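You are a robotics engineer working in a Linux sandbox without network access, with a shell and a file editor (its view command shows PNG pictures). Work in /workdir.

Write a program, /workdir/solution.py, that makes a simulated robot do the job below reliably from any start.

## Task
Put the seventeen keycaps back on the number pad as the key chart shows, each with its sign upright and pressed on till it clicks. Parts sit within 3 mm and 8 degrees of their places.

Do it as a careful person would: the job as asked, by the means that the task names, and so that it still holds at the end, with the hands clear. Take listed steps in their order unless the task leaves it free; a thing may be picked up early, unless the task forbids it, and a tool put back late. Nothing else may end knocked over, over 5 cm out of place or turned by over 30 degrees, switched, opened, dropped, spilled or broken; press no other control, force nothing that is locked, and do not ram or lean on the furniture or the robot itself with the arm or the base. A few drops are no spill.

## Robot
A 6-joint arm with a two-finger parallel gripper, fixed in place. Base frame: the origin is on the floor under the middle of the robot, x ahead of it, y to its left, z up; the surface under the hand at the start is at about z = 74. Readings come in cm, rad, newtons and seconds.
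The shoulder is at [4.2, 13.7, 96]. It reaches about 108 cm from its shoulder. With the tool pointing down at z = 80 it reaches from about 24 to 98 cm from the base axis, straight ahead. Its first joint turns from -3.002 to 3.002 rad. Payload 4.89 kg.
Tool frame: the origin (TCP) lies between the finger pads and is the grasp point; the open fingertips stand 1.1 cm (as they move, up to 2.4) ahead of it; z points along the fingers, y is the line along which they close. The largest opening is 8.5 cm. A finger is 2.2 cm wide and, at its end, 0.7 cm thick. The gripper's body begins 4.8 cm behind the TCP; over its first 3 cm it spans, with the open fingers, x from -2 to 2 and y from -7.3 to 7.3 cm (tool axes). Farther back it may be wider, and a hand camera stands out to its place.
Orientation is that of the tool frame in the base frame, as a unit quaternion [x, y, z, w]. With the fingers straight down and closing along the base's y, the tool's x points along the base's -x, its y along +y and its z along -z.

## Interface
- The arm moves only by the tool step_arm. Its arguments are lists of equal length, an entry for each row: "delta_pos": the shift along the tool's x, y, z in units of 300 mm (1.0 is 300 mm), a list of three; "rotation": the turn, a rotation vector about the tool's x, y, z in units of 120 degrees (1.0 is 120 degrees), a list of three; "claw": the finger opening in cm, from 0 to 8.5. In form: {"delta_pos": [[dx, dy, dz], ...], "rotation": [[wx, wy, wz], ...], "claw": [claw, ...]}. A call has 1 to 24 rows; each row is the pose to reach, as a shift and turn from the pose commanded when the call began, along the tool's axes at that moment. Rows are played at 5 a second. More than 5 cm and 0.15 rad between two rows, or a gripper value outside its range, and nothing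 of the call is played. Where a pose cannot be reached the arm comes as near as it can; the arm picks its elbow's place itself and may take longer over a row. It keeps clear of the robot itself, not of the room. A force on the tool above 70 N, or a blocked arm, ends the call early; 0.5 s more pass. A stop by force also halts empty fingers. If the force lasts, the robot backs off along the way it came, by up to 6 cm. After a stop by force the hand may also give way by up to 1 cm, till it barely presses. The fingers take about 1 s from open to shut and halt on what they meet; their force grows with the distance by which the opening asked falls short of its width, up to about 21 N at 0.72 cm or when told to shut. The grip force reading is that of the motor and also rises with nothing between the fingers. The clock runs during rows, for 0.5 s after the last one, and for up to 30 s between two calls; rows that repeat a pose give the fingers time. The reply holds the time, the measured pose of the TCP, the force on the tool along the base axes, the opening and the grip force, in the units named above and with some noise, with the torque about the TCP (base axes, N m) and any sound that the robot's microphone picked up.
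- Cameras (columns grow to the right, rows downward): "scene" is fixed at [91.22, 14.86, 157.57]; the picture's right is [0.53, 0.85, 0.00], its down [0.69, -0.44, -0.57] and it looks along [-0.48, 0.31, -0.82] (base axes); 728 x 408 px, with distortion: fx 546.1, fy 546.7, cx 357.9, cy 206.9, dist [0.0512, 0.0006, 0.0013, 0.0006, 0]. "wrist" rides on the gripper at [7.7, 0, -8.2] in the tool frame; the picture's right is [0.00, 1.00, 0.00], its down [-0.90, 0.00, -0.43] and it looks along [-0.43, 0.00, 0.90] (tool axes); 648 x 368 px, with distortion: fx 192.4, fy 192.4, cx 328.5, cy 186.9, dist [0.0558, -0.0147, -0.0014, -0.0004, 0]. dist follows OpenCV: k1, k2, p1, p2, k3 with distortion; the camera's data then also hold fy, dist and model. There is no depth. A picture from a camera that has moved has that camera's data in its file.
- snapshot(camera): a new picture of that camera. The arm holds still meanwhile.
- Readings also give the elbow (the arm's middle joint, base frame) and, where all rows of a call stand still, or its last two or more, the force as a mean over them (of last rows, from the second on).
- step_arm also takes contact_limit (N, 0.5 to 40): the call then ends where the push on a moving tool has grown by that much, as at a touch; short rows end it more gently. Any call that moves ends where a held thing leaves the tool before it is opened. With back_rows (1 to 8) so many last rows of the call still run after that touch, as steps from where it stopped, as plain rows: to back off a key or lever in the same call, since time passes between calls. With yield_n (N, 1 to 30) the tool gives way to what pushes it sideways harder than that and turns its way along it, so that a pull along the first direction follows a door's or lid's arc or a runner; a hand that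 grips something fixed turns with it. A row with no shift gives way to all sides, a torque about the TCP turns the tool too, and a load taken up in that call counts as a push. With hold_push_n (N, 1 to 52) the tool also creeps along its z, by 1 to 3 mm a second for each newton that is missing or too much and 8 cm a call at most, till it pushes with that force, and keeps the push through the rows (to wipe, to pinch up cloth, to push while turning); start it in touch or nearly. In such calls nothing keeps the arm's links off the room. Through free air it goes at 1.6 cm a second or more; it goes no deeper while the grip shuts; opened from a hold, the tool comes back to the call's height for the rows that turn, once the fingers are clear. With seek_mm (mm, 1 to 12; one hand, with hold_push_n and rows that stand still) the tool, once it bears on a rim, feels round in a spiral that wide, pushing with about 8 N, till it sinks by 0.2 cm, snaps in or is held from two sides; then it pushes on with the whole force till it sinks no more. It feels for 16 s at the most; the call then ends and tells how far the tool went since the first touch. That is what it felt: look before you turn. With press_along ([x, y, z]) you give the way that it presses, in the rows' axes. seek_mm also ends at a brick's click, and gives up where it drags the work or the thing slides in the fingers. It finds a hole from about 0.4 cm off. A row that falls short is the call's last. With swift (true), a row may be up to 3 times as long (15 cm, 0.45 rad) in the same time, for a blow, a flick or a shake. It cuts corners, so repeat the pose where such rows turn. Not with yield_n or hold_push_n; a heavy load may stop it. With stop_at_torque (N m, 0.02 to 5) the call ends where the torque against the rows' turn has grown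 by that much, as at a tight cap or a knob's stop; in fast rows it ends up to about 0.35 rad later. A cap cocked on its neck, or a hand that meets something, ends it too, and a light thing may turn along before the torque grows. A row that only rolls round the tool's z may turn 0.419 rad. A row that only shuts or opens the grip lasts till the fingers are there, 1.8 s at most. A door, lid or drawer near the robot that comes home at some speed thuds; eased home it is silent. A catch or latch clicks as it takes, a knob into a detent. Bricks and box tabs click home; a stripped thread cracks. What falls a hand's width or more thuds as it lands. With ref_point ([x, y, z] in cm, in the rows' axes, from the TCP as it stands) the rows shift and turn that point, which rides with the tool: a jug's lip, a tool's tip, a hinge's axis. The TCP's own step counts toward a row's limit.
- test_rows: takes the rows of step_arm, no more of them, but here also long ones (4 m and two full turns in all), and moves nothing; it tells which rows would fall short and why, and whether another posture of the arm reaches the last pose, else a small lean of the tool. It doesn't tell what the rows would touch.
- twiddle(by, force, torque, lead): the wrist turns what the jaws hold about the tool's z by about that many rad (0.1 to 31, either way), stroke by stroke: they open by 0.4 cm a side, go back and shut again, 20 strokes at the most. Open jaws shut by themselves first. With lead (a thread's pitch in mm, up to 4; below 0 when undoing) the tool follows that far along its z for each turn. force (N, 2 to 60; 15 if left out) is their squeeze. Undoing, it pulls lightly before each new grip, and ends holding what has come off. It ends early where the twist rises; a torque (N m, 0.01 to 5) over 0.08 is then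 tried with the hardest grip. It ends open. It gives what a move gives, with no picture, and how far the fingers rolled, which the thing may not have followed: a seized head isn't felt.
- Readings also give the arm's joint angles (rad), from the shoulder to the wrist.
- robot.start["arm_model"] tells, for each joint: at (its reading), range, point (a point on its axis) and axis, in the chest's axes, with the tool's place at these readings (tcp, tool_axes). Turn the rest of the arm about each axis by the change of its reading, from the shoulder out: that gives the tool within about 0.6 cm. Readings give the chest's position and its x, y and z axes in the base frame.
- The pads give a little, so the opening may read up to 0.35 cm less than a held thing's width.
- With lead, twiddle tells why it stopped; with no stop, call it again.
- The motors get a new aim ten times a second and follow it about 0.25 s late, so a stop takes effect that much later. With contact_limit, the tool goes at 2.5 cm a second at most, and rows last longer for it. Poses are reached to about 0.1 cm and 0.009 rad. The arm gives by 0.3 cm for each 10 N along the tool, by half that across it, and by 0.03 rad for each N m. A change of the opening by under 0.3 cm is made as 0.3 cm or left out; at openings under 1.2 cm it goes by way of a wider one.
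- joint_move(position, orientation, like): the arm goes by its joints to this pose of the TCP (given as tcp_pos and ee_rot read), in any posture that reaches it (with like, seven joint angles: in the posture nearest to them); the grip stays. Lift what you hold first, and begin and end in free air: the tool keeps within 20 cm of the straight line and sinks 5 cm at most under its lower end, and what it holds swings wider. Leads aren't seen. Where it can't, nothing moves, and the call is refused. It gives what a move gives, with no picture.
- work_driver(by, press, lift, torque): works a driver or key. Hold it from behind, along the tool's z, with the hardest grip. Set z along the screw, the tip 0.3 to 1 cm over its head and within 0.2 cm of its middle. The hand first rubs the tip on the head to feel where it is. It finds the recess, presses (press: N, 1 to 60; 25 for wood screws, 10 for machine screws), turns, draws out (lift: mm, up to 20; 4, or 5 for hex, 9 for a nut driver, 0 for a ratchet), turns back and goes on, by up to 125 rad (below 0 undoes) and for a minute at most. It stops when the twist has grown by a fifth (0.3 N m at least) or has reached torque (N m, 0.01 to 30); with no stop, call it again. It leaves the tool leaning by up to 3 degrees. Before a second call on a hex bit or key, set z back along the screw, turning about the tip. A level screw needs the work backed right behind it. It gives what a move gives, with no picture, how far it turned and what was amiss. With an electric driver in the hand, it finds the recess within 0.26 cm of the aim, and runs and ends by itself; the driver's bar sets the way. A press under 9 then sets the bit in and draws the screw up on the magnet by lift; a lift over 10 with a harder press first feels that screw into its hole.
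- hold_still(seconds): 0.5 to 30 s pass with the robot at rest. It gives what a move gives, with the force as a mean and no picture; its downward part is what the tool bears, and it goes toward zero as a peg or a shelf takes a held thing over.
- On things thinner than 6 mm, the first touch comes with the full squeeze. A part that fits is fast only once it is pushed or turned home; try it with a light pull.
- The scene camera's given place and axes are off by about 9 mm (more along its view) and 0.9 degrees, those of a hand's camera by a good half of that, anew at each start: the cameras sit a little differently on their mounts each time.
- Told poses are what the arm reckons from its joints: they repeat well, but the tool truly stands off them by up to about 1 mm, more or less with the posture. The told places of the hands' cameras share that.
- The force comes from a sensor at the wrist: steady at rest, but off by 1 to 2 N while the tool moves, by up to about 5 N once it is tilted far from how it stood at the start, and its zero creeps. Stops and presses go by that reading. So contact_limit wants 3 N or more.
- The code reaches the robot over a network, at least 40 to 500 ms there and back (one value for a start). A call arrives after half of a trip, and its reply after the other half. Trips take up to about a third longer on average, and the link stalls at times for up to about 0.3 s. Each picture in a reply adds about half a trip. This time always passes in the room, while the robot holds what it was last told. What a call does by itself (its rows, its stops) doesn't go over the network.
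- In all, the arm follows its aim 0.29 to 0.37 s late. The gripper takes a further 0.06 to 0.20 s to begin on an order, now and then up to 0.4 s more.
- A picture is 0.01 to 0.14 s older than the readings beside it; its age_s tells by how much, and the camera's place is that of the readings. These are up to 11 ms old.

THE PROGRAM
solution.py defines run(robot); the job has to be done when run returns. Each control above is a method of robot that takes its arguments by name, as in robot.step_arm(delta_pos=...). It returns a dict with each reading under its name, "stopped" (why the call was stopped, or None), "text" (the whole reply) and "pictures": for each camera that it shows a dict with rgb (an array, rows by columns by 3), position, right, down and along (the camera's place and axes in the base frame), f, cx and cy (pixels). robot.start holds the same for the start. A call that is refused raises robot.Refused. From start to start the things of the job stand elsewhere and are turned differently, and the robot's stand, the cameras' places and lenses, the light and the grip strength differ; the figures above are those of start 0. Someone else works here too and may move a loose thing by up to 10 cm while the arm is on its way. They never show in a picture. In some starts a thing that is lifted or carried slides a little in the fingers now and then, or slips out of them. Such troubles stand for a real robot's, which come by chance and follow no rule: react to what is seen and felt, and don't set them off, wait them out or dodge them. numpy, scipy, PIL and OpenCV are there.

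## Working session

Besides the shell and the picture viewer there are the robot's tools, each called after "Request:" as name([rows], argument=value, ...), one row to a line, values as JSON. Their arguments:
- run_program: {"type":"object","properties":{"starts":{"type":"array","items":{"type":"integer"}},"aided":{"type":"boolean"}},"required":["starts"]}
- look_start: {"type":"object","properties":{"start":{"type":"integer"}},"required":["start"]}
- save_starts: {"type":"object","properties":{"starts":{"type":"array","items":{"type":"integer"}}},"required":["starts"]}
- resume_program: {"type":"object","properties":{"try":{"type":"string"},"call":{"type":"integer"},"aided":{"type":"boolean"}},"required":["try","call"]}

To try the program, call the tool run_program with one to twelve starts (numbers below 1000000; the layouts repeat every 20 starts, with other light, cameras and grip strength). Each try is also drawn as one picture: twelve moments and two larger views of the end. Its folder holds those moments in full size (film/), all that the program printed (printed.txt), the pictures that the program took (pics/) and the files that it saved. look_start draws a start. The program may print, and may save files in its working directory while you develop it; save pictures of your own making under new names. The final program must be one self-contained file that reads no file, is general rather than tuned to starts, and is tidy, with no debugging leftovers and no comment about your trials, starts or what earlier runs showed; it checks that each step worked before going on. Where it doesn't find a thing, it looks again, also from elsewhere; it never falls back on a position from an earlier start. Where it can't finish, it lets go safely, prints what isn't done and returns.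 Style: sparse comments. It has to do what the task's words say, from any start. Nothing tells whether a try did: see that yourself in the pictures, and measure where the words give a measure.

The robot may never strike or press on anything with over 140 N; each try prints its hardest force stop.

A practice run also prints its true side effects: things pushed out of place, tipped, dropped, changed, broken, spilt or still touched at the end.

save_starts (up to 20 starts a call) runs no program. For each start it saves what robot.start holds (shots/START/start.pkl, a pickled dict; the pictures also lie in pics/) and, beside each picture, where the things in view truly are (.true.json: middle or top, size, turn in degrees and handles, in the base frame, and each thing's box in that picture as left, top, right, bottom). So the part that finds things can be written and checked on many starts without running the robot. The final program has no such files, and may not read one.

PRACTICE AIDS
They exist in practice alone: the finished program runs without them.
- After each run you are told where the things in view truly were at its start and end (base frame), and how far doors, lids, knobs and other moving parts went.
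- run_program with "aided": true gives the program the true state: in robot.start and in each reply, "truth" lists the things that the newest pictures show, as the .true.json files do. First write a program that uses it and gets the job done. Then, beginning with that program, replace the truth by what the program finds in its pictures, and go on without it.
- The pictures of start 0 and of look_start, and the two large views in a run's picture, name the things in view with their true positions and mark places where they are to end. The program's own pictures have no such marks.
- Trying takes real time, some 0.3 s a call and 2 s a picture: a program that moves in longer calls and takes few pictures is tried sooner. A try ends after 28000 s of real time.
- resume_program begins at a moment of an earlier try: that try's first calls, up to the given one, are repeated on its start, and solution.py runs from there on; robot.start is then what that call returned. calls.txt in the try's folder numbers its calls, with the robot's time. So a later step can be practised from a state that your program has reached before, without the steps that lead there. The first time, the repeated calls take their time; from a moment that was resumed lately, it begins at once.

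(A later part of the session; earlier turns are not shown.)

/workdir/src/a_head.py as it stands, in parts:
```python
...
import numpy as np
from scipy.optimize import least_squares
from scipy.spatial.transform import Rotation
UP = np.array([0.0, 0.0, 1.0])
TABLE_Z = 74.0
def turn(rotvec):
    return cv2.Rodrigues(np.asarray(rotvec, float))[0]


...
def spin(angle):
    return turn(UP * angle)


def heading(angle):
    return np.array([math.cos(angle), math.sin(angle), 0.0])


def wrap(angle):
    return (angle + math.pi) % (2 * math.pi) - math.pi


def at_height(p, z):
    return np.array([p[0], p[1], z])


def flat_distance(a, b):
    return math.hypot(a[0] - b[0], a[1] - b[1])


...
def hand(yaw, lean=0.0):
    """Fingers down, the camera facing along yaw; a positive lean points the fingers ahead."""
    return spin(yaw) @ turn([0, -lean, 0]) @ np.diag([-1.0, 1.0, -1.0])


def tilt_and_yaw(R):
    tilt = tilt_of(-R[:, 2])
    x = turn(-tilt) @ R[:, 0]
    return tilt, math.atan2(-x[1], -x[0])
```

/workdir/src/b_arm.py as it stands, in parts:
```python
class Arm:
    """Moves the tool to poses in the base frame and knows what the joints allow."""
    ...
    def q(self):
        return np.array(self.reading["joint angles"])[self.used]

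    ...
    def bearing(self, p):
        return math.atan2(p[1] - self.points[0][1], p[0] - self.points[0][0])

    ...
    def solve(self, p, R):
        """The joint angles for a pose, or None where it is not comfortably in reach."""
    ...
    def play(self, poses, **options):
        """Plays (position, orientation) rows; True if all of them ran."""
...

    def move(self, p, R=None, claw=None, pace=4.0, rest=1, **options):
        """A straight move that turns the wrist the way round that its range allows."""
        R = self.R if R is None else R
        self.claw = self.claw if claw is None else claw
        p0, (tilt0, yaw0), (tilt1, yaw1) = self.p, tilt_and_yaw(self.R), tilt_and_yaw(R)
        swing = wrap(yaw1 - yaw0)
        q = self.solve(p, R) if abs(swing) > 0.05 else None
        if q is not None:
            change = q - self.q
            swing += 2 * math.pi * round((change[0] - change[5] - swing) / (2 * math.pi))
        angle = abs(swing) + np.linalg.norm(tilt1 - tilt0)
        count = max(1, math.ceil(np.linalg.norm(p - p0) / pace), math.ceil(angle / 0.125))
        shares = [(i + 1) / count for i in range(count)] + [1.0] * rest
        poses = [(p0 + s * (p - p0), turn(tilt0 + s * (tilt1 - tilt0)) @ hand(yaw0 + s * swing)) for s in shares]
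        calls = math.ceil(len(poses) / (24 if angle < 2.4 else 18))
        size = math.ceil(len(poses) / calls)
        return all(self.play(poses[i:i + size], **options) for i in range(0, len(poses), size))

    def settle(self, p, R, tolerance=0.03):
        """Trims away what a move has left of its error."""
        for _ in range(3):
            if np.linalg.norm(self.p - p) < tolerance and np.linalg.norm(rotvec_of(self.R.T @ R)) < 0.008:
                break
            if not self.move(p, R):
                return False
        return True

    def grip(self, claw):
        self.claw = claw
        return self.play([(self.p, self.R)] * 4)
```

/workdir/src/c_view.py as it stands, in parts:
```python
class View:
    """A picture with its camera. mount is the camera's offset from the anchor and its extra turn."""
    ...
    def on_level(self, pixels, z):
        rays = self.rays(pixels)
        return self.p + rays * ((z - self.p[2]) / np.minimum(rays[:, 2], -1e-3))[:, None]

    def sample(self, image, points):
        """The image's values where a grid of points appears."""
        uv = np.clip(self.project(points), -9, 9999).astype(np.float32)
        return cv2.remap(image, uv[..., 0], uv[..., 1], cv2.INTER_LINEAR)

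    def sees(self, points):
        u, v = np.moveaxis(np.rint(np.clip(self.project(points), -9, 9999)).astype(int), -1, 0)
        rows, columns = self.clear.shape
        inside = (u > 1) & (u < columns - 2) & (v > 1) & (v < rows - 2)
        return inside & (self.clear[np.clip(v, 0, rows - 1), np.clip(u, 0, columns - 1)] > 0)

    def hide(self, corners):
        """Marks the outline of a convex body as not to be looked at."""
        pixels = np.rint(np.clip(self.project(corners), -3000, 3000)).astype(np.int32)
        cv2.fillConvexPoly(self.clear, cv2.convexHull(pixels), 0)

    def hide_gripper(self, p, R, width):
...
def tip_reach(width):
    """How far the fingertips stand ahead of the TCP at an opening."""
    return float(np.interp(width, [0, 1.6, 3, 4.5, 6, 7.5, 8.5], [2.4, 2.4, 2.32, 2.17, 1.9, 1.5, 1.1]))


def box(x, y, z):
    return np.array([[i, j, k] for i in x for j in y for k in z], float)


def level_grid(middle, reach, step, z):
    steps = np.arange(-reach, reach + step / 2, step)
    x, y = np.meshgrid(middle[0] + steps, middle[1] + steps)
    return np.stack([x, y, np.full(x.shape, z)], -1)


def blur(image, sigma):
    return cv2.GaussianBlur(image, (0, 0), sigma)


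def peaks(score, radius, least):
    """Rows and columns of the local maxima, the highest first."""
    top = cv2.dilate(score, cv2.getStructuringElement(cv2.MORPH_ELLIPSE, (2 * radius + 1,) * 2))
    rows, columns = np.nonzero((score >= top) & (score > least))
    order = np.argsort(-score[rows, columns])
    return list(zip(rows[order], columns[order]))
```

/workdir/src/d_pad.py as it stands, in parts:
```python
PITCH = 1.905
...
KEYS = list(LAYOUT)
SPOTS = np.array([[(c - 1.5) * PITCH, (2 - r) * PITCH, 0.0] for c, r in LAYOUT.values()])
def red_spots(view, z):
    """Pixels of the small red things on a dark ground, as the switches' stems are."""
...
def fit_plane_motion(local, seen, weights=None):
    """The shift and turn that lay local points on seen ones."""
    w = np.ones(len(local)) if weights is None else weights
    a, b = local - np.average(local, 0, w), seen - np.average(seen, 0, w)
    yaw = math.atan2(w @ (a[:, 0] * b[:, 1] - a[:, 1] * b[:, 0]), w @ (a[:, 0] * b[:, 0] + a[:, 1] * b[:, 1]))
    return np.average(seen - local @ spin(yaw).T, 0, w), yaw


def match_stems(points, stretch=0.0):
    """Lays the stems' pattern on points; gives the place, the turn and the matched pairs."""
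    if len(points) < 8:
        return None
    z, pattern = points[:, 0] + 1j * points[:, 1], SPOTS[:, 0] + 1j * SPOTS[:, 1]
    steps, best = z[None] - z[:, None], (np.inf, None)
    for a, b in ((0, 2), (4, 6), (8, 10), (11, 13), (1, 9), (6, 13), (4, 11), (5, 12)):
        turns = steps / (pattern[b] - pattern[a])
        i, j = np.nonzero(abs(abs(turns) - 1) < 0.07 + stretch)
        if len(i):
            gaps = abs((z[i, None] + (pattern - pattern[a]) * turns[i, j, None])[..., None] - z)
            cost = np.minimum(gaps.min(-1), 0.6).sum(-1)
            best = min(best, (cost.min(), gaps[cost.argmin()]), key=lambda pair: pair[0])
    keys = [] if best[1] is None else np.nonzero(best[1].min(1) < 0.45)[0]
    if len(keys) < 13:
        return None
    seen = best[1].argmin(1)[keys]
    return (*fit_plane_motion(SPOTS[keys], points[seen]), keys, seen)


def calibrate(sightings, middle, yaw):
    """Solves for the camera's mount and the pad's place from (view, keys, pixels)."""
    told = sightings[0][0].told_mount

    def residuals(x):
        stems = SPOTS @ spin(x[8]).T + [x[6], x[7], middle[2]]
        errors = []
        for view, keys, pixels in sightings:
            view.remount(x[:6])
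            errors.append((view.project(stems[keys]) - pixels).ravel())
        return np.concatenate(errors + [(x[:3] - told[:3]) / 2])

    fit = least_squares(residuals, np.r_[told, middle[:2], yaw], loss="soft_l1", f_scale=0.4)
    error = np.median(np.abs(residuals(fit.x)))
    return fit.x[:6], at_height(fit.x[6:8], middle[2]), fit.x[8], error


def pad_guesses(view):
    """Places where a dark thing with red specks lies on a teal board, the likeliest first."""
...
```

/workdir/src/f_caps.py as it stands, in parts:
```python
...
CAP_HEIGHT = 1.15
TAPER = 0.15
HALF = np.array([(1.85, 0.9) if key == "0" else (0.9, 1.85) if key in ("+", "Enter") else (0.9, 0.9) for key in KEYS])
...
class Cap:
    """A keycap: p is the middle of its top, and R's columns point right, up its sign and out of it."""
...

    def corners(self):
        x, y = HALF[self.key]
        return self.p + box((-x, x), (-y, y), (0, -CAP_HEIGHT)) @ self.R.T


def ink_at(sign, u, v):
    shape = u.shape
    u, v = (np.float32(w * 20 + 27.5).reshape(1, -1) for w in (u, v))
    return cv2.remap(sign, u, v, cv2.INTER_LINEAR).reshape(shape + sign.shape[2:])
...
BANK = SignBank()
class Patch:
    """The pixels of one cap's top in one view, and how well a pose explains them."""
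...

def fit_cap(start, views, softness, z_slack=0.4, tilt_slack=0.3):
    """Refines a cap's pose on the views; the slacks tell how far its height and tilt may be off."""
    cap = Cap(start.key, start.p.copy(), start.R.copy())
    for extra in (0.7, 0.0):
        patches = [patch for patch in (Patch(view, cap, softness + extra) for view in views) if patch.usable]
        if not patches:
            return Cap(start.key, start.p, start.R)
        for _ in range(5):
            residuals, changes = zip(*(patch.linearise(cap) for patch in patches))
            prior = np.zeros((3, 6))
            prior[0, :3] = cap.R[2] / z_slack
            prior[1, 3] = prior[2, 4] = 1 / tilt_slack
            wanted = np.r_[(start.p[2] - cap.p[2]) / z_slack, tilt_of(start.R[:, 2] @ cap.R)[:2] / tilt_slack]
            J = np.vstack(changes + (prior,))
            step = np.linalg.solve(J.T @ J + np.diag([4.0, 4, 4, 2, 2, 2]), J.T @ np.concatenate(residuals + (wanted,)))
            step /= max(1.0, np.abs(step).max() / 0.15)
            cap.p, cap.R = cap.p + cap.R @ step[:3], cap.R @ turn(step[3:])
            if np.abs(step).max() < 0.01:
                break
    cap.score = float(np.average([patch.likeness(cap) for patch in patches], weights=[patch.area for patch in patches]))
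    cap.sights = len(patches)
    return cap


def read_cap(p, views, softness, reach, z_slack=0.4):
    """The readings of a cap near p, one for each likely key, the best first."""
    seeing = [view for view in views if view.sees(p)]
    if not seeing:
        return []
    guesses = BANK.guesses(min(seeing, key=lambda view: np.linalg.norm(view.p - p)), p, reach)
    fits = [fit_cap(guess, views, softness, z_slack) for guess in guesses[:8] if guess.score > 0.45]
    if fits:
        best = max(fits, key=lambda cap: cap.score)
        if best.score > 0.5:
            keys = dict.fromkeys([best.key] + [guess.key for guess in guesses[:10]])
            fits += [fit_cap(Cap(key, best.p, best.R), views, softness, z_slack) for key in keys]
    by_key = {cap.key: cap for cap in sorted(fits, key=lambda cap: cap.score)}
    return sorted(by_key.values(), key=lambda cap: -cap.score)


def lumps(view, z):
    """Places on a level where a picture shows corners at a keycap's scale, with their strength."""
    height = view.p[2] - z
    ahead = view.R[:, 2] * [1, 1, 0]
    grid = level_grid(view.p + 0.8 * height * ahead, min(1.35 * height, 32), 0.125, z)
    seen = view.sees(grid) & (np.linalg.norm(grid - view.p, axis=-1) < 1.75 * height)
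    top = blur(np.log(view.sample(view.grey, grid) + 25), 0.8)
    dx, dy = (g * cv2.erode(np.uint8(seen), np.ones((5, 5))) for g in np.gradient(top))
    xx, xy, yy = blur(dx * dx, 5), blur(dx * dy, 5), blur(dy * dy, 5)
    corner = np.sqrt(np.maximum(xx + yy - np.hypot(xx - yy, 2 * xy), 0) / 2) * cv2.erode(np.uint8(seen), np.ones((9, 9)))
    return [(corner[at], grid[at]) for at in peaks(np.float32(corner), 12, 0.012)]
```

```bash
cd /workdir; python3 - <<'E'
s=open('src/f_caps.py').read()
s=s.replace("def fit_cap(start, views, softness, z_slack=0.4, tilt_slack=0.3):","def fit_cap(start, views, z_slack=0.4, tilt_slack=0.3):")
s=s.replace("for extra in (0.7, 0.0):","for softness in (1.25, 0.55):").replace("Patch(view, cap, softness + extra)","Patch(view, cap, softness)")
old=s[s.index('def read_cap'):s.index('def lumps')]
new='''def read_cap(p, views, reach, z_slack=0.4):
    """The readings of a cap near p, one for each likely key, the best first."""
    seeing = [view for view in views if view.sees(p)]
    if not seeing:
        return []
    guesses = BANK.guesses(min(seeing, key=lambda view: np.linalg.norm(view.p - p)), p, reach)
    fits = [fit_cap(guess, views, z_slack) for guess in guesses[:8] if guess.score > 0.45]
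    if fits:
        best = max(fits, key=lambda cap: cap.score)
        if best.score > 0.5:
            keys = dict.fromkeys([best.key] + [guess.key for guess in guesses[:10]])
            fits += [fit_cap(Cap(key, best.p, best.R), views, z_slack) for key in keys]
    by_key = {cap.key: cap for cap in sorted(fits, key=lambda cap: cap.score)}
    return sorted(by_key.values(), key=lambda cap: -cap.score)


'''
s=s.replace(old,new)
s=s.replace('''    def corners(self):
        x, y = HALF[self.key]
        return self.p + box((-x, x), (-y, y), (0, -CAP_HEIGHT)) @ self.R.T
''','''    def corners(self):
        x, y = HALF[self.key]
        foot = box((-x, x), (-y, y), (-CAP_HEIGHT,))
        return self.p + np.vstack([foot, box((TAPER - x, x - TAPER), (TAPER - y, y - TAPER), (0,))]) @ self.R.T

    def block(self):
        return Block(self.p - CAP_HEIGHT / 2 * self.R[:, 2], self.R, [*HALF[self.key], CAP_HEIGHT / 2])
''')
open('src/f_caps.py','w').write(s)

s=open('src/d_pad.py').read()
old=s[s.index('def match_stems'):s.index('def calibrate')]
new='''def match_stems(points, keys, stretch=0.0):
    """Lays the pattern of these keys' stems on points; gives the place, the turn and the matched pairs."""
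    keys = np.array(keys)
    if min(len(points), len(keys)) < 6:
        return None
    z, pattern = points[:, 0] + 1j * points[:, 1], SPOTS[keys, 0] + 1j * SPOTS[keys, 1]
    steps, own_steps, best = z[None] - z[:, None], pattern[None] - pattern[:, None], (np.inf, None)
    for a in range(min(len(keys), 10)):
        b = abs(abs(own_steps[a]) - 2 * PITCH).argmin()
        turns = steps / (own_steps[a, b] + 1e-9)
        i, j = np.nonzero(abs(abs(turns) - 1) < 0.07 + stretch)
        if len(i):
            gaps = abs((z[i, None] + own_steps[a] * turns[i, j, None])[..., None] - z)
            cost = np.minimum(gaps.min(-1), 0.6).sum(-1)
            best = min(best, (cost.min(), gaps[cost.argmin()]), key=lambda pair: pair[0])
    matched = [] if best[1] is None else np.nonzero(best[1].min(1) < 0.45)[0]
    if len(matched) < 0.75 * len(keys):
        return None
    seen = best[1].argmin(1)[matched]
    return (*fit_plane_motion(SPOTS[keys[matched]], points[seen]), keys[matched], seen)


'''
s=s.replace(old,new)
open('src/d_pad.py','w').write(s)

s=open('src/c_view.py').read()
s+='''

class Block:
    """A box that the hand keeps off."""

    def __init__(self, p, R, half):
        self.p, self.R, self.half = p, R, np.array(half, float)

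    def gap(self, points):
        outside = abs((points - self.p) @ self.R) - self.half
        return float((np.linalg.norm(np.maximum(outside, 0), axis=1) + np.minimum(outside.max(1), 0)).min())


def gripper_points(p, R, width):
    """Points on the outside of the fingers, the gripper's body, the camera and the wrist."""
    tip, inner, across = tip_reach(width), width / 2, np.linspace(-1.1, 1.1, 9)
    parts = [box(across, (inner, inner + 0.35, inner + 0.7), (tip,))]
    parts += [box(across, (inner, inner + 0.7 + 0.25 * back), (tip - back,)) for back in (0.5, 1, 1.5, 2, 3)]
    parts += [box((-1.5, 0, 1.5), (inner + 2.4,), (tip - 4,)), box((-2, 0, 2), (inner + 3.8,), (-3.2,)),
              box((-2, 2), (3, 7.3), (-4.8, -7.8)), box((5, 10), (0, 4), (-7, -11)),
              box((-5.5, 0, 5.5), (0, 5.5), (-11, -16, -22, -28))]
    half = np.vstack(parts)
    return p + np.vstack([half, half * [1, -1, 1]]) @ R.T
'''
open('src/c_view.py','w').write(s)

s=open('src/b_arm.py').read()
old=s[s.index('    def move('):s.index('    def settle(')]
new='''    def path(self, start, end, pace=4.0):
        """The rows of a straight move that turns the wrist the way round that its range allows."""
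        (tilt0, yaw0), (tilt1, yaw1) = tilt_and_yaw(start[1]), tilt_and_yaw(end[1])
        swing = wrap(yaw1 - yaw0)
        if abs(swing) > 0.05:
            q0 = self.q if np.array_equal(start[0], self.p) else self.solve(*start)
            q1 = self.solve(*end)
            if q0 is not None and q1 is not None:
                swing += 2 * math.pi * round((q1[0] - q0[0] - q1[5] + q0[5] - swing) / (2 * math.pi))
        angle = abs(swing) + np.linalg.norm(tilt1 - tilt0)
        count = max(1, math.ceil(np.linalg.norm(end[0] - start[0]) / pace), math.ceil(angle / 0.125))
        return [(start[0] + s * (end[0] - start[0]), turn(tilt0 + s * (tilt1 - tilt0)) @ hand(yaw0 + s * swing))
                for s in np.arange(1, count + 1) / count]

    def move(self, p, R=None, claw=None, pace=4.0, **options):
        self.claw = self.claw if claw is None else claw
        poses = self.path((self.p, self.R), (p, self.R if R is None else R), pace)
        poses.append(poses[-1])
        size = math.ceil(len(poses) / math.ceil(len(poses) / 22))
        return all(self.play(poses[i:i + size], **options) for i in range(0, len(poses), size))

'''
s=s.replace(old,new)
open('src/b_arm.py','w').write(s)
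E
cat > src/g_room.py <<'E'


# Heights above the board on which the pad stands.
BOARD_THICKNESS = 0.5
PAD_TOP = 2.1
STEM_SEEN = 2.6
STEM_TOP = 2.75
CLICKED_TOP = 3.23
RESTING_TOP = 3.36
RELEASE_TOP = 3.68
FREE_AIR = 3.9


class Pad:
    """The number pad: p is on the board under the middle of the keys, and R's y points to its far side."""

    def __init__(self, p, yaw):
        self.p, self.yaw, self.R = p, yaw, spin(yaw)

    def spot(self, key, height):
        return self.p + self.R @ SPOTS[key] + height * UP

    def cap(self, key, height=CLICKED_TOP):
        return Cap(key, self.spot(key, height), self.R)

    def covers(self, p, margin=0.0):
        return bool((abs((p - self.p) @ self.R - [0, 0.6, 0])[:2] < np.array([4.3, 6.0]) + margin).all())

    def blocks(self, seated):
        body = Block(self.p + self.R @ [0, 0.6, 0], self.R, [4.3, 6.0, PAD_TOP])
        return [body] + [self.cap(key).block() if key in seated else Block(self.spot(key, 0), self.R, [0.25, 0.25, STEM_TOP])
                         for key in range(len(KEYS))]

    def sighted(self, view, seated):
        """The pad as a view shows it near this place, and the share of its stems and caps that agree."""
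        z = self.p[2] + STEM_SEEN
        pixels = red_spots(view, z)
        stems = view.on_level(pixels, z) if len(pixels) else np.full((1, 3), 1e3)
        keys, points, expected = [], [], 0
        for key in range(len(KEYS)):
            if key in seated:
                cap = fit_cap(self.cap(key), [view], 0.01, 0.02)
                expected += cap.sights
                point, found = cap.p, cap.score > 0.6
            else:
                spot = self.spot(key, STEM_SEEN)
                visible = view.sees(spot + box((-0.3, 0.3), (-0.3, 0.3), (0,))).all()
                hidden = any(self.cap(other).block().gap(spot + np.outer((0.02, 0.04, 0.07), view.p - spot)) < 0 for other in seated)
                expected += bool(visible and not hidden)
                point = stems[np.linalg.norm(stems - spot, axis=1).argmin()]
                found = visible and not hidden and flat_distance(point, spot) < 0.7
            if found:
                keys.append(key)
                points.append(at_height(point, self.p[2]))
        if len(keys) < 4:
            return self, 0.0
        weights = np.ones(len(keys))
        for _ in range(4):
            p, yaw = fit_plane_motion(SPOTS[keys], np.array(points), weights)
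            errors = np.linalg.norm(SPOTS[keys] @ spin(yaw).T + p - points, axis=1)
            weights = 1 / (1 + (errors / 0.08) ** 2)
        return Pad(p, yaw), (errors < 0.25).sum() / expected

    def sought(self, view, seated):
        """Like sighted, for a pad that may have been moved."""
        z = self.p[2] + STEM_SEEN
        pixels = red_spots(view, z)
        match = len(pixels) and match_stems(view.on_level(pixels, z), [key for key in range(len(KEYS)) if key not in seated])
        places = [self] + ([Pad(at_height(match[0], self.p[2]), match[1])] if match else [])
        if seated:
            guesses = BANK.guesses(view, self.p + CLICKED_TOP * UP, 11, (0.0,))
            for guess in [guess for guess in guesses if guess.key in seated][:6]:
                cap = fit_cap(guess, [view], 0.01, 0.02)
                places.append(Pad(at_height(cap.p - spin(cap.yaw) @ SPOTS[cap.key], self.p[2]), cap.yaw))
        best = max((place.sighted(view, seated) for place in places), key=lambda pair: pair[1])[0]
        return best.sighted(view, seated)


def find_chart(views, pad):
    """The leaning plane behind the pad on which two views agree, as a block; None if there is none."""
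    u, v = np.meshgrid(np.arange(-36, 36.1, 0.4), np.arange(1, 25, 0.4))
    greys = [blur(np.log(view.grey + 20), 1.2) for view in views]
    details = [grey - blur(grey, 6) for grey in greys]

    def frame(x):
        return pad.p + x[0] * pad.R[:, 1], spin(pad.yaw + x[1]) @ turn([math.pi / 2 - x[2], 0, 0])

    def agreement(x):
        foot, R = frame(x)
        grid = foot + np.dstack([u, v, 0 * u]) @ R.T
        seen = views[0].sees(grid) & views[1].sees(grid)
        a, b = (view.sample(detail, grid) * seen for view, detail in zip(views, details))
        return a * b, (a * a + b * b) / 2

    def score(x):
        shared, total = agreement(x)
        return shared.sum() / (total.sum() + 1e-6)

    best = max(((ahead, yaw, 0.5) for ahead in np.arange(8, 30) for yaw in np.arange(-0.4, 0.41, 0.08)), key=score)
    best = minimize(lambda x: -score(x), best, method="Nelder-Mead", options={
        "initial_simplex": np.array(best) + np.vstack([np.zeros(3), np.diag([0.5, 0.04, 0.04])]), "maxfev": 90}).x
    shared, total = (np.convolve(part.sum(0), np.ones(5), "same") for part in agreement(best))
    marked = u[0, (shared > 0.6 * total) & (total > 0.03 * total.max())]
    if score(best) < 0.4 or len(marked) < 20:
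        return None
    foot, R = frame(best)
    return Block(foot + R @ [(marked[0] + marked[-1]) / 2, 13, -4], R, [(marked[-1] - marked[0]) / 2 + 2.5, 15, 4])


def free_spots(view, pad):
    """Places on the board with nothing near them, the nearest to the pad first."""
    grid = level_grid(pad.p, 24, 0.25, pad.p[2])
    rgb = np.log(blur(view.sample(view.rgb, grid), 1) + 8)
    bare = (rgb[..., 1] - rgb[..., 0] > 0.2) & (rgb[..., 2] - rgb[..., 1] < 0.1) & view.sees(grid)
    room = cv2.distanceTransform(np.uint8(bare), cv2.DIST_L2, 5) * 0.25
    score = np.minimum(room, 4.0) - 0.03 * np.linalg.norm(grid - pad.p + 3 * pad.R[:, 1], axis=-1)
    return [grid[at] for at in peaks(np.float32(score), 8, 0.0) if room[at] > 2.5 and not pad.covers(grid[at], 2.5)]
E
sed -i 's/from scipy.optimize import least_squares/from scipy.optimize import least_squares, minimize/' src/a_head.py
cat > src/h_job.py <<'E'


CAMERA = np.array([7.7, 0.0, -8.2])
GRIP_DEPTH = 0.4
TOUCH = 4.0


class Stuck(Exception):
    """The job cannot go on."""


class Grasp:
    """A way to hold a cap: side picks the pair of walls, lean tips the hand about the line of the fingers."""

    def __init__(self, cap, side, lean):
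        self.key, self.side, self.lean = cap.key, side, lean
        self.length, self.width = 2 * HALF[cap.key][::-1 if side % 2 else 1]
        self.opening = self.width + 1.0
        self.turn = hand(side * math.pi / 2, lean)
        depth = min(GRIP_DEPTH + abs(lean), 0.95 - 1.1 * abs(math.sin(lean)))
        tips = 0.6 * lean * heading(side * math.pi / 2) - depth * UP
        self.offset = tips - tip_reach(self.width - 0.2) * self.turn[:, 2]

    def tool(self, cap):
        """The tool's pose that holds a cap so."""
        return cap.p + cap.R @ self.offset, cap.R @ self.turn

    def held(self, p, R):
        """The cap in a tool at this pose."""
        cap_R = R @ self.turn.T
        return Cap(self.key, p - cap_R @ self.offset, cap_R)


class Job:
    def __init__(self, robot):
        self.robot, self.arm = robot, Arm(robot)
        self.mount = self.pad = self.chart = self.holding = None
        self.seated, self.leads, self.tries, self.failed_grasps = set(), {}, [0] * len(KEYS), []

    @property
    def missing(self):
        return [key for key in range(len(KEYS)) if key not in self.seated]

    # Looking and moving

    def look(self):
        arm = self.arm
        view = View(self.robot.snapshot(camera="wrist")["pictures"]["wrist"], arm.p, self.mount)
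        view.hide_gripper(arm.p, arm.R, arm.width)
        return view

    def chart_gap(self, p, R, width=3.0):
        return self.chart.gap(gripper_points(p, R, width)) if self.chart else 9.0

    def allows(self, p, R):
        return self.chart_gap(p, R) > 1.0 and self.arm.solve(p, R) is not None

    def raised(self, p, R, along=UP, least=0.0):
        """A position moved along a line till the hand and what it holds are above everything on the table."""
        points = gripper_points(p, R, 3.0)
        if self.holding:
            points = np.vstack([points, self.holding.held(p, R).corners()])
        return p + along * max(least, (self.pad.p[2] + FREE_AIR - points[:, 2].min()) / along[2])

    def travel(self, p, R, claw=None):
        """Goes from one pose in free air to another, round the chart where it is in the way."""
        arm = self.arm
        least = min(0.8, self.chart_gap(arm.p, arm.R) - 0.2, self.chart_gap(p, R) - 0.2)
        for detour in (0, 2, 4, 7, 11):
            away = detour * (UP - self.pad.R[:, 1])
            stops = [(arm.p, arm.R)] + [(arm.p + away, arm.R), (p + away, R)] * bool(detour) + [(p, R)]
            if all(self.chart_gap(*pose) > least for leg in zip(stops, stops[1:]) for pose in arm.path(*leg)):
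                break
        return all(arm.move(*stop, claw=claw) for stop in stops[1:]) and np.linalg.norm(arm.p - p) < 0.5

    def look_at(self, target, yaw, distance, aside=0.0, ahead=0.0):
        """A view of a place, from as near this side as the arm can get; None if it can't."""
        ray = np.array([-ahead, -aside, 1.0])
        for lean, change in sorted(((lean, change) for lean in (0, 0.3, 0.6) for change in np.arange(-5, 7) * math.pi / 6),
                                   key=lambda pair: 4 * pair[0] + abs(pair[1])):
            R = hand(yaw + change, lean)
            p = self.raised(target - R @ (distance * ray + CAMERA), R, least=0.0)
            if self.allows(p, R) and self.travel(p, R):
                return self.look()
        return None

    def withdraw(self):
        """Backs out along the fingers into free air."""
        arm = self.arm
        for _ in range(3):
            if arm.move(self.raised(arm.p, arm.R, -arm.R[:, 2], 0.5), pace=1.5):
                return

    # Getting to know the place

    def find_pad(self):
        arm, everything = self.arm, range(len(KEYS))
        views = [View(picture) for picture in self.robot.start["pictures"].values()]
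        high = max(arm.p[2], TABLE_Z + 30)
        home, tried = at_height(arm.p, high), []
        for glance in range(7):
            guesses = sorted((guess for view in views for guess in pad_guesses(view)), key=lambda guess: -guess[0])
            for _, place in guesses[:3]:
                R = hand(arm.bearing(place) + 0.4 * glance)
                p = at_height(place - 4 * R[:, 0], TABLE_Z + 15)
                if any(flat_distance(place, other) < 3 for other in tried) or arm.solve(p, R) is None:
                    continue
                tried.append(place)
                arm.move(at_height(arm.p, high), claw=0.0)
                arm.move(at_height(p, high), R)
                arm.move(p, R, contact_limit=TOUCH)
                view, z = self.look(), TABLE_Z + BOARD_THICKNESS + STEM_SEEN
                pixels = red_spots(view, z)
                match = len(pixels) and match_stems(view.on_level(pixels, z), everything, 0.15)
                if match:
                    self.pad = Pad(match[0] - STEM_SEEN * UP, match[1])
                    return
                guesses += pad_guesses(view)
            arm.move(at_height(arm.p, high))
            arm.move(home, hand(arm.bearing(home) + (-1) ** glance * 0.8 * ((glance + 1) // 2), 0.3))
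            views, tried = [self.look(), View(self.robot.snapshot(camera="scene")["pictures"]["scene"])], []
        raise Stuck("the number pad was not found")

    def calibrate_camera(self):
        """Finds the camera's mount from the stems, and the board's height by touch."""
        arm, sightings = self.arm, []
        for change, ahead, aside, height in ((0, 3, -7, 8.5), (0, 3, 7, 8.5), (0, -2, 0, 7.5),
                                             (-1.4, 3, 0, 7.5), (1.4, 3, 0, 7.5), (2.8, 2, 0, 7.5)):
            yaw = self.pad.yaw + math.pi / 2 + change
            p = self.pad.p + ahead * heading(yaw) + aside * self.pad.R[:, 0] + height * UP
            R = next((hand(yaw + extra) for extra in (0, 0.4) if self.allows(p, hand(yaw + extra))), None)
            if R is None or not self.travel(p, R, 8.5):
                continue
            view, z = self.look(), self.pad.p[2] + STEM_SEEN
            pixels = red_spots(view, z)
            match = len(pixels) and match_stems(view.on_level(pixels, z), range(len(KEYS)), 0.15)
            if match:
                sightings.append((view, match[2], pixels[match[3]]))
        if len(sightings) < 5:
            return False
        for touched in (False, True):
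            self.mount, middle, yaw, error = calibrate(sightings, self.pad.p + STEM_SEEN * UP, self.pad.yaw)
            if error > 0.4:
                self.mount = None
                return False
            self.pad = Pad(middle - STEM_SEEN * UP, yaw)
            if not touched:
                self.pad = Pad(at_height(middle, self.touch_board()), yaw)
        return True

    def spots_on_board(self):
        view = self.look_at(self.pad.p - 3 * self.pad.R[:, 1], self.pad.yaw + math.pi / 2, 21)
        return free_spots(view, self.pad) if view else []

    def touch_board(self):
        arm = self.arm
        arm.claw = 0.0
        for spot in self.spots_on_board()[:3]:
            R = hand(self.pad.yaw + math.pi / 2)
            p = spot + tip_reach(0) * UP
            if self.allows(p, R) and self.travel(self.raised(p, R), R):
                arm.move(p + 1.6 * UP, R, contact_limit=TOUCH)
                felt = not arm.move(p - 1.5 * UP, R, pace=0.2, contact_limit=TOUCH)
                arm.move(arm.p - 0.2 * UP)
                z = arm.p[2] - tip_reach(0)
                self.withdraw()
                if felt and abs(z - spot[2]) < 1.2:
                    return z
        return self.pad.p[2]

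    def locate_chart(self):
        pad, views = self.pad, []
        R = hand(pad.yaw + math.pi / 2, 0.55)
        for aside in (3, -3):
            self.travel(pad.p + pad.R @ [aside, -4, 15], R, 0.0)
            views.append(self.look())
        assumed = Block(pad.p + pad.R @ [0, 15, 0], pad.R @ turn([1.05, 0, 0]), [30, 28, 0.5])
        self.chart = find_chart(views, pad) or assumed

    def follow_pad(self):
        """Looks for the pad round its last place."""
        for change, distance in ((0, 19), (1.5, 19), (-1.5, 19), (3, 24)):
            view = self.look_at(self.pad.p + STEM_SEEN * UP, self.pad.yaw + math.pi / 2 + change, distance)
            pad, share = self.pad.sought(view, self.seated) if view else (None, 0)
            if share > 0.6:
                self.pad = pad
                view = self.look_at(pad.p + STEM_SEEN * UP, pad.yaw + math.pi / 2, 14)
                pad, share = pad.sighted(view, self.seated) if view else (None, 0)
                if share > 0.6:
                    self.pad = pad
                    return
        raise Stuck("the number pad was lost from sight")

    # Finding the caps

    def note(self, readings):
        """Keeps the likeliest reading of a loose cap as the lead to its key."""
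        for cap in readings:
            rivals = [lead for lead in self.leads.values() if lead.key == cap.key or flat_distance(lead.p, cap.p) < 1.5]
            if cap.score < max(0.7, readings[0].score - 0.05):
                return
            if cap.key not in self.seated and all(cap.score > lead.score for lead in rivals):
                for lead in rivals:
                    del self.leads[lead.key]
                self.leads[cap.key] = cap
                return

    def scan(self, view):
        z, read = self.pad.p[2] + CAP_HEIGHT - 0.15, []
        for _, p in lumps(view, z):
            sight_line = p + np.outer(np.linspace(0, 0.8, 20), view.p - p)
            if self.pad.covers(p, 0.5) or self.chart.gap(sight_line) < 0.3 or any(flat_distance(p, cap.p) < 2.2 for cap in read):
                continue
            readings = read_cap(p, [view], 1.9, 0.05)
            read += [cap for cap in readings[:1] if cap.score > 0.9]
            for cap in readings:
                cap.score -= 0.004 * flat_distance(cap.p, view.p)
            self.note(readings)

    def survey(self, sweep):
        """Looks over the table round the pad, farther out and from another side with each sweep."""
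        self.arm.claw = 0.0
        columns, rows = ((-24, 0, 24), (-20, -7, 6)) if sweep % 2 == 0 else ((-38, -13, 13, 38), (-30, -14, 0, 13))
        for i, y in enumerate(rows):
            for x in columns[::-1 if i % 2 else 1]:
                view = self.look_at(self.pad.p + self.pad.R @ [x, y, 1], self.pad.yaw + math.pi / 2 + 1.3 * (sweep // 2), 19)
                if view:
                    self.scan(view)
                if sweep and all(key in self.leads for key in self.missing):
                    return

    def levelled(self, cap, views):
        """The cap as lying flat, where its height and tilt say that it does."""
        levels = self.pad.p[2] + CAP_HEIGHT - np.array([0, BOARD_THICKNESS])
        if cap.tilt > 0.17 or abs(levels - cap.p[2]).min() > 0.16:
            return cap
        flat = fit_cap(Cap(cap.key, cap.p, spin(cap.yaw)), views, 0.4, 0.001)
        return Cap(cap.key, flat.p, spin(flat.yaw), cap.score)

    def examine(self, lead):
        """Reads a cap from close by, last from above its grasp; None if there is no loose cap."""
        grasp = self.choose_grasp(lead)
        yaw = tilt_and_yaw(grasp.tool(lead)[1])[1] if grasp else self.arm.bearing(lead.p)
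        self.arm.claw = grasp.opening if grasp else 3.0
        views = [self.look_at(lead.p, yaw, 14, 0.25)]
        if grasp and self.travel(*self.hover(lead, grasp)):
            views.append(self.look())
        for change in (-0.6, 1.8, 3.1, None):
            views = [view for view in views if view]
            readings = read_cap(lead.p, views, 1.2)
            loose = [cap for cap in readings if cap.key not in self.seated]
            if loose and loose[0].score > max(0.68, readings[0].score - 0.04) and loose[0].sights > 1:
                if len(loose) == 1 or loose[0].score > loose[1].score + 0.04 or change is None:
                    return self.levelled(fit_cap(loose[0], views), views)
            if change is None or len(views) > 2 and (not loose or loose[0].score < 0.5):
                return None
            views.append(self.look_at(loose[0].p if loose and loose[0].score > 0.6 else lead.p, yaw + change, 14, -0.25))

    # Handling the caps

    def hover(self, cap, grasp):
        p, R = grasp.tool(cap)
        return self.raised(p, R, -R[:, 2], 2.5), R

    def choose_grasp(self, cap):
        """The grasp with the most room; one that can go straight to the pad is preferred."""
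        blocks = [lead.block() for lead in self.leads.values() if lead.key != cap.key and 1.5 < flat_distance(lead.p, cap.p) < 8]
        if self.pad.covers(cap.p, 5):
            blocks += self.pad.blocks(self.seated)
        best, best_cost = None, np.inf
        for lean in (0, 0.25, -0.25, 0.45, -0.45, 0.65, -0.65):
            for side in range(4):
                grasp = Grasp(cap, side, lean)
                (p, R), above = grasp.tool(cap), self.hover(cap, grasp)
                points = gripper_points(p, R, grasp.opening)
                room = min([block.gap(points) for block in blocks] + [points[:, 2].min() - self.pad.p[2] + BOARD_THICKNESS])
                chart_room = min(self.chart.gap(points), self.chart_gap(*above))
                cost = (6 * abs(lean) + 2 * bool(lean) + 0.3 * (grasp.width > 2) - 8 * min(room, 0.1) - min(room, 0.6)
                        - 0.5 * min(chart_room, 3) + 30 * max(R[2, 2] + 0.75, 0)
                        + 3 * sum(key == cap.key and flat_distance(place, cap.p) < 0.6 and R[:, 0] @ x > 0.9
                                  for key, place, x in self.failed_grasps))
                if cost >= best_cost or chart_room < 0.4 or room < -0.5:
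                    continue
                here, there = self.arm.solve(p, R), self.arm.solve(*grasp.tool(self.pad.cap(cap.key)))
                if here is None or self.arm.solve(*above) is None:
                    continue
                cost += 0.03 * abs(here[5] - self.arm.q[5]) + (2 if there is None else 0.1 * abs(there[5] - here[5]))
                if cost < best_cost:
                    best, best_cost = grasp, cost
        return best

    def holds(self):
        return abs(self.arm.width - self.holding.width + 0.2) < 0.4

    def pick(self, cap):
        arm, grasp = self.arm, self.choose_grasp(cap)
        if grasp is None or not self.travel(*self.hover(cap, grasp), grasp.opening):
            return False
        p, R = grasp.tool(cap)
        if arm.move(p, R, pace=0.5, contact_limit=TOUCH) and arm.settle(p, R):
            arm.grip(0.0)
            self.holding = grasp
            if self.holds():
                self.withdraw()
                return True
            self.holding = None
            arm.grip(grasp.opening)
        self.failed_grasps.append((cap.key, cap.p, R[:, 0]))
        self.withdraw()
        return False

    def let_go(self):
        self.arm.grip(self.holding.width + 0.55)
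        self.holding = None
        self.withdraw()

    def set_down(self):
        """Stands the held cap on a free part of the board, to be taken anew."""
        arm, grasp = self.arm, self.holding
        for spot in self.spots_on_board():
            for change in (0, 0.8, -0.8, 1.6, -1.6, 3.1):
                cap = Cap(grasp.key, spot + CAP_HEIGHT * UP, spin(grasp.held(arm.p, arm.R).yaw + change))
                p, R = grasp.tool(cap)
                if self.holds() and self.allows(p, R) and self.travel(self.raised(p, R), R):
                    arm.move(p + 0.8 * UP, R, pace=1.0, contact_limit=TOUCH)
                    arm.move(p - 0.1 * UP, R, pace=0.2, contact_limit=TOUCH)
                    if self.holds():
                        self.let_go()
                        self.leads[cap.key] = cap
                        return

    def place(self):
        """Lets the held cap drop onto its stem; False if it is not held well enough for that."""
        arm, grasp = self.arm, self.holding
        for _ in range(3):
            p, R = grasp.tool(self.pad.cap(grasp.key, RELEASE_TOP))
            above = self.raised(p - (grasp.length / 2 + 0.5) * R[:, 0], R)
            if grasp.lean or not self.allows(above, R) or not self.travel(above, R) or not self.holds():
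                return False
            view, meant = self.look(), grasp.held(arm.p, arm.R)
            cap = fit_cap(meant, [view], 0.01, 0.15)
            shift = (cap.p - meant.p) @ arm.R
            if cap.score < 0.55 or np.linalg.norm(shift) > 0.3 or cap.tilt > 0.17 or abs(wrap(cap.yaw - meant.yaw)) > 0.1:
                return False
            view.hide(cap.corners())
            pad, share = self.pad.sighted(view, self.seated)
            if share < 0.75 or flat_distance(pad.p, self.pad.p) > 0.3 or abs(wrap(pad.yaw - self.pad.yaw)) > 0.04:
                self.follow_pad()
                continue
            p = p + at_height(pad.spot(grasp.key, 0) - self.pad.spot(grasp.key, 0) - R @ shift, 0)
            if arm.move(at_height(p, above[2]), R) and arm.move(p + 0.45 * UP, R, pace=0.5, contact_limit=TOUCH):
                arm.settle(p + 0.45 * UP, R)
                arm.move(p, R, pace=0.15, contact_limit=TOUCH)
            if not self.holds():
                return False
            self.let_go()
            return True
        return False

    def rests_on_stem(self, cap):
        meant = self.pad.cap(cap.key, RESTING_TOP)
        return (cap.score > 0.6 and flat_distance(cap.p, meant.p) < 0.22 and abs(cap.p[2] - meant.p[2]) < 0.3
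                and cap.tilt < 0.2 and abs(wrap(cap.yaw - meant.yaw)) < 0.11)

    def press(self, key):
        """Presses a resting cap with the shut fingers till it clicks."""
        arm, p = self.arm, self.pad.spot(key, RESTING_TOP + tip_reach(0))
        yaws = self.pad.yaw + math.pi / 2 * np.arange(4)
        yaws = yaws[HALF[key].argmax()::2] if HALF[key].max() > 1 else yaws
        R = max((hand(yaw) for yaw in yaws if self.allows(p, hand(yaw))), key=lambda R: R[:, 0] @ arm.R[:, 0])
        self.travel(self.raised(p, R), R, 0.0)
        arm.settle(p + 0.4 * UP, R)
        arm.heard = ""
        arm.move(p - 0.3 * UP, R, pace=0.15, contact_limit=TOUCH)
        for depth in (0.55, 0.8, 1.1):
            if "snap" in arm.heard or "click" in arm.heard or arm.p[2] > p[2] + 0.3:
                break
            arm.move(at_height(p, arm.p[2] - depth), R, pace=0.2)
        clicked = "snap" in arm.heard or "click" in arm.heard
        self.withdraw()
        return clicked

    def put_on(self, key):
        """One try at a key: each step is checked, and a cap that went astray gets a new lead."""
        lead = self.leads.pop(key)
        self.tries[key] += 1
        cap = self.examine(lead)
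        if cap is None:
            return self.search_near(lead.p)
        key = cap.key
        self.leads[key] = cap
        if not self.rests_on_stem(cap):
            if not self.pick(cap):
                return
            del self.leads[key]
            if not self.place():
                if self.holds():
                    self.set_down()
                if self.holding and self.holds():
                    raise Stuck("there is no free place to set a keycap down")
                if self.holding:
                    place, self.holding = self.holding.held(self.arm.p, self.arm.R).p, None
                    self.withdraw()
                    self.search_near(place)
                return
            self.leads[key] = self.pad.cap(key, RESTING_TOP)
            if not self.rests_on_stem(fit_cap(self.leads[key], [self.look()], 0.01, 0.15)):
                return
        if self.press(key):
            self.seated.add(key)
            del self.leads[key]

    def search_near(self, place):
        self.arm.claw = 0.0
        for change in (0, 2.5):
            view = self.look_at(at_height(place, self.pad.p[2] + 1), tilt_and_yaw(self.arm.R)[1] + change, 18, 0, 0.15)
            if view:
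                self.scan(view)
            if all(key in self.leads for key in self.missing):
                return

    def work(self):
        for _ in range(3):
            self.find_pad()
            if self.calibrate_camera():
                break
        else:
            raise Stuck("the hand's camera could not be calibrated on the pad")
        self.locate_chart()
        for sweep in range(6):
            self.survey(sweep)
            while due := [key for key in self.leads if self.tries[key] < 4 * (sweep + 1)]:
                self.put_on(min(due, key=lambda key: (self.tries[key] // 2, key)))
            if not self.missing:
                return

    def finish(self):
        arm = self.arm
        if self.holding:
            arm.move(at_height(arm.p, self.pad.p[2]), pace=0.5, contact_limit=TOUCH)
            self.let_go()
        arm.move(at_height(arm.p, max(arm.p[2], TABLE_Z + 18)), claw=8.5)


def run(robot):
    job = Job(robot)
    try:
        job.work()
    except (Stuck, robot.Refused) as trouble:
        print("Stopped:", trouble)
    job.finish()
    if job.missing:
        print("Not on the pad:", ", ".join(KEYS[key] for key in job.missing))
    else:
        print("All seventeen keycaps are on the pad and have clicked.")
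E
cat > dev/z_debug.py <<'E'


import pickle, time, traceback
np.set_printoptions(precision=2, suppress=True, linewidth=200)
_names = 'lock slash star minus seven eight nine plus four five six one two three enter zero dot'.split()
LOG = dict(views=[], text=[])
_stack = []
def _say(*a):
    LOG['text'].append('  ' * len(_stack) + ' '.join(str(x) for x in a))
def _show(x):
    if isinstance(x, Cap): return '<%s %s tilt %.0f yaw %.1f s %.2f/%d>' % (KEYS[x.key], x.p, np.degrees(x.tilt), np.degrees(x.yaw), x.score, x.sights)
    if isinstance(x, Grasp): return '<G %s side %d lean %.2f>' % (KEYS[x.key], x.side, x.lean)
    if isinstance(x, Pad): return '<Pad %s %.2f>' % (x.p, np.degrees(x.yaw))
    if isinstance(x, Block): return '<Block %s %s %s>' % (x.p, x.R[:, 2], x.half)
    if isinstance(x, View): return 'v%d' % getattr(x, 'index', -1)
    if isinstance(x, (list, tuple)): return '[' + ' '.join(_show(y) for y in x[:3]) + ']'
    if isinstance(x, (Job, set)): return ''
    if isinstance(x, float): return '%.3f' % x
    return str(x).replace('\n', '')
def _trace(owner, name, enter=True, only=None):
    f = owner[name] if isinstance(owner, dict) else getattr(owner, name)
    def g(*a, **k):
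        loud = only is None or (_stack and _stack[-1] in only)
        if loud and enter: _say(name, *[_show(x) for x in a])
        _stack.append(name)
        try: r = f(*a, **k)
        finally: _stack.pop()
        if loud and (r is not None or not enter): _say(name + '->', _show(r), *([] if enter else ['<-'] + [_show(x) for x in a[:2]]))
        return r
    if isinstance(owner, dict): owner[name] = g
    else: setattr(owner, name, g)
for _n in 'find_pad calibrate_camera touch_board locate_chart follow_pad survey examine pick set_down place press put_on search_near'.split():
    if hasattr(Job, _n): _trace(Job, _n)
for _n in EXTRA_TRACE: _trace(Job, _n)
_trace(Job, 'choose_grasp', False); _trace(Pad, 'sighted', False); _trace(globals(), 'find_chart', False)
_trace(globals(), 'fit_cap', False, ('place', 'put_on')); _trace(globals(), 'read_cap', False, ('examine',))
_look = Job.look
def _logged_look(self):
    v = _look(self); v.index = len(LOG['views'])
    LOG['views'].append(dict(tag=list(_stack), p=self.arm.p, R=self.arm.R, width=self.arm.width, truth=LOG.get('truth'), seated=set(self.seated), mount=self.mount,
                             pad=self.pad and (self.pad.p, self.pad.yaw), call=LOG.get('calls', 0)))
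    if LOG.get('truth') and _stack and _stack[-1] in ('place', 'put_on', 'examine'):
        near = min(LOG['truth'], key=lambda t: np.linalg.norm(np.array(t['centre']) - self.arm.p + 3 * UP) if _stack[-1] == 'examine' else not t['name'].startswith(_names[LOG['key']]))
        _say('v%d truth' % v.index, near['name'], near['centre'], near.get('yaw'), near.get('tilt'), near.get('foot_top_z'))
    else: _say('v%d' % v.index, 'call', LOG.get('calls', 0))
    return v
Job.look = _logged_look
_pick = Job.pick
def _logged_pick(self, cap):
    LOG['key'] = cap.key
    return _pick(self, cap)
Job.pick = _logged_pick
class _Robot:
    def __init__(self, robot): self.r = robot; self.start = robot.start; self.Refused = robot.Refused
    def __getattr__(self, name):
        def call(**k):
            r = getattr(self.r, name)(**k); LOG['calls'] = LOG.get('calls', 0) + 1
            if name == 'snapshot': LOG['truth'] = r.get('truth')
            else:
                heard = [l for l in r['text'].splitlines() if l.startswith('heard')]
                if r['stopped'] or heard or (_stack and _stack[-1] in ('press', 'touch_board', 'place', 'pick')):
                    _say('c%d t%.0f' % (LOG['calls'], r['t']), np.array(r['tcp_pos']), 'F', r['contact_force'], 'w', r['grip_width'], (r['stopped'] or '')[:60], *heard)
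                LOG['t'] = r['t']
            return r
        return call
_run = run
def run(robot):
    t0 = time.time()
    try: _run(_Robot(robot))
    except Exception: print(traceback.format_exc()[-900:]); _say(traceback.format_exc())
    T = LOG['text']
    print('dev: t %.0f real %.0f calls %d pics %d' % (LOG.get('t', 0), time.time() - t0, LOG['calls'], len(LOG['views'])),
          {n: sum(l.strip().startswith(n + ' ') for l in T) for n in ('put_on', 'pick', 'set_down', 'search_near', 'follow_pad', 'survey')}, 'slips', sum('left the tool' in l for l in T))
    open('trace.txt', 'w').write('\n'.join(T)); pickle.dump(LOG['views'], open('views.pkl', 'wb'))
E
cat > dev/build.sh <<'E'
#!/bin/bash
cd /workdir
cat src/*.py > solution.py
if [ "$1" != final ]; then echo "EXTRA_TRACE = '$2'.split()" >> solution.py; cat dev/z_debug.py >> solution.py; fi
python3 -c "import solution" && wc -l solution.py
E
chmod +x dev/build.sh; dev/build.sh dev
```

```text
1291 solution.py
```

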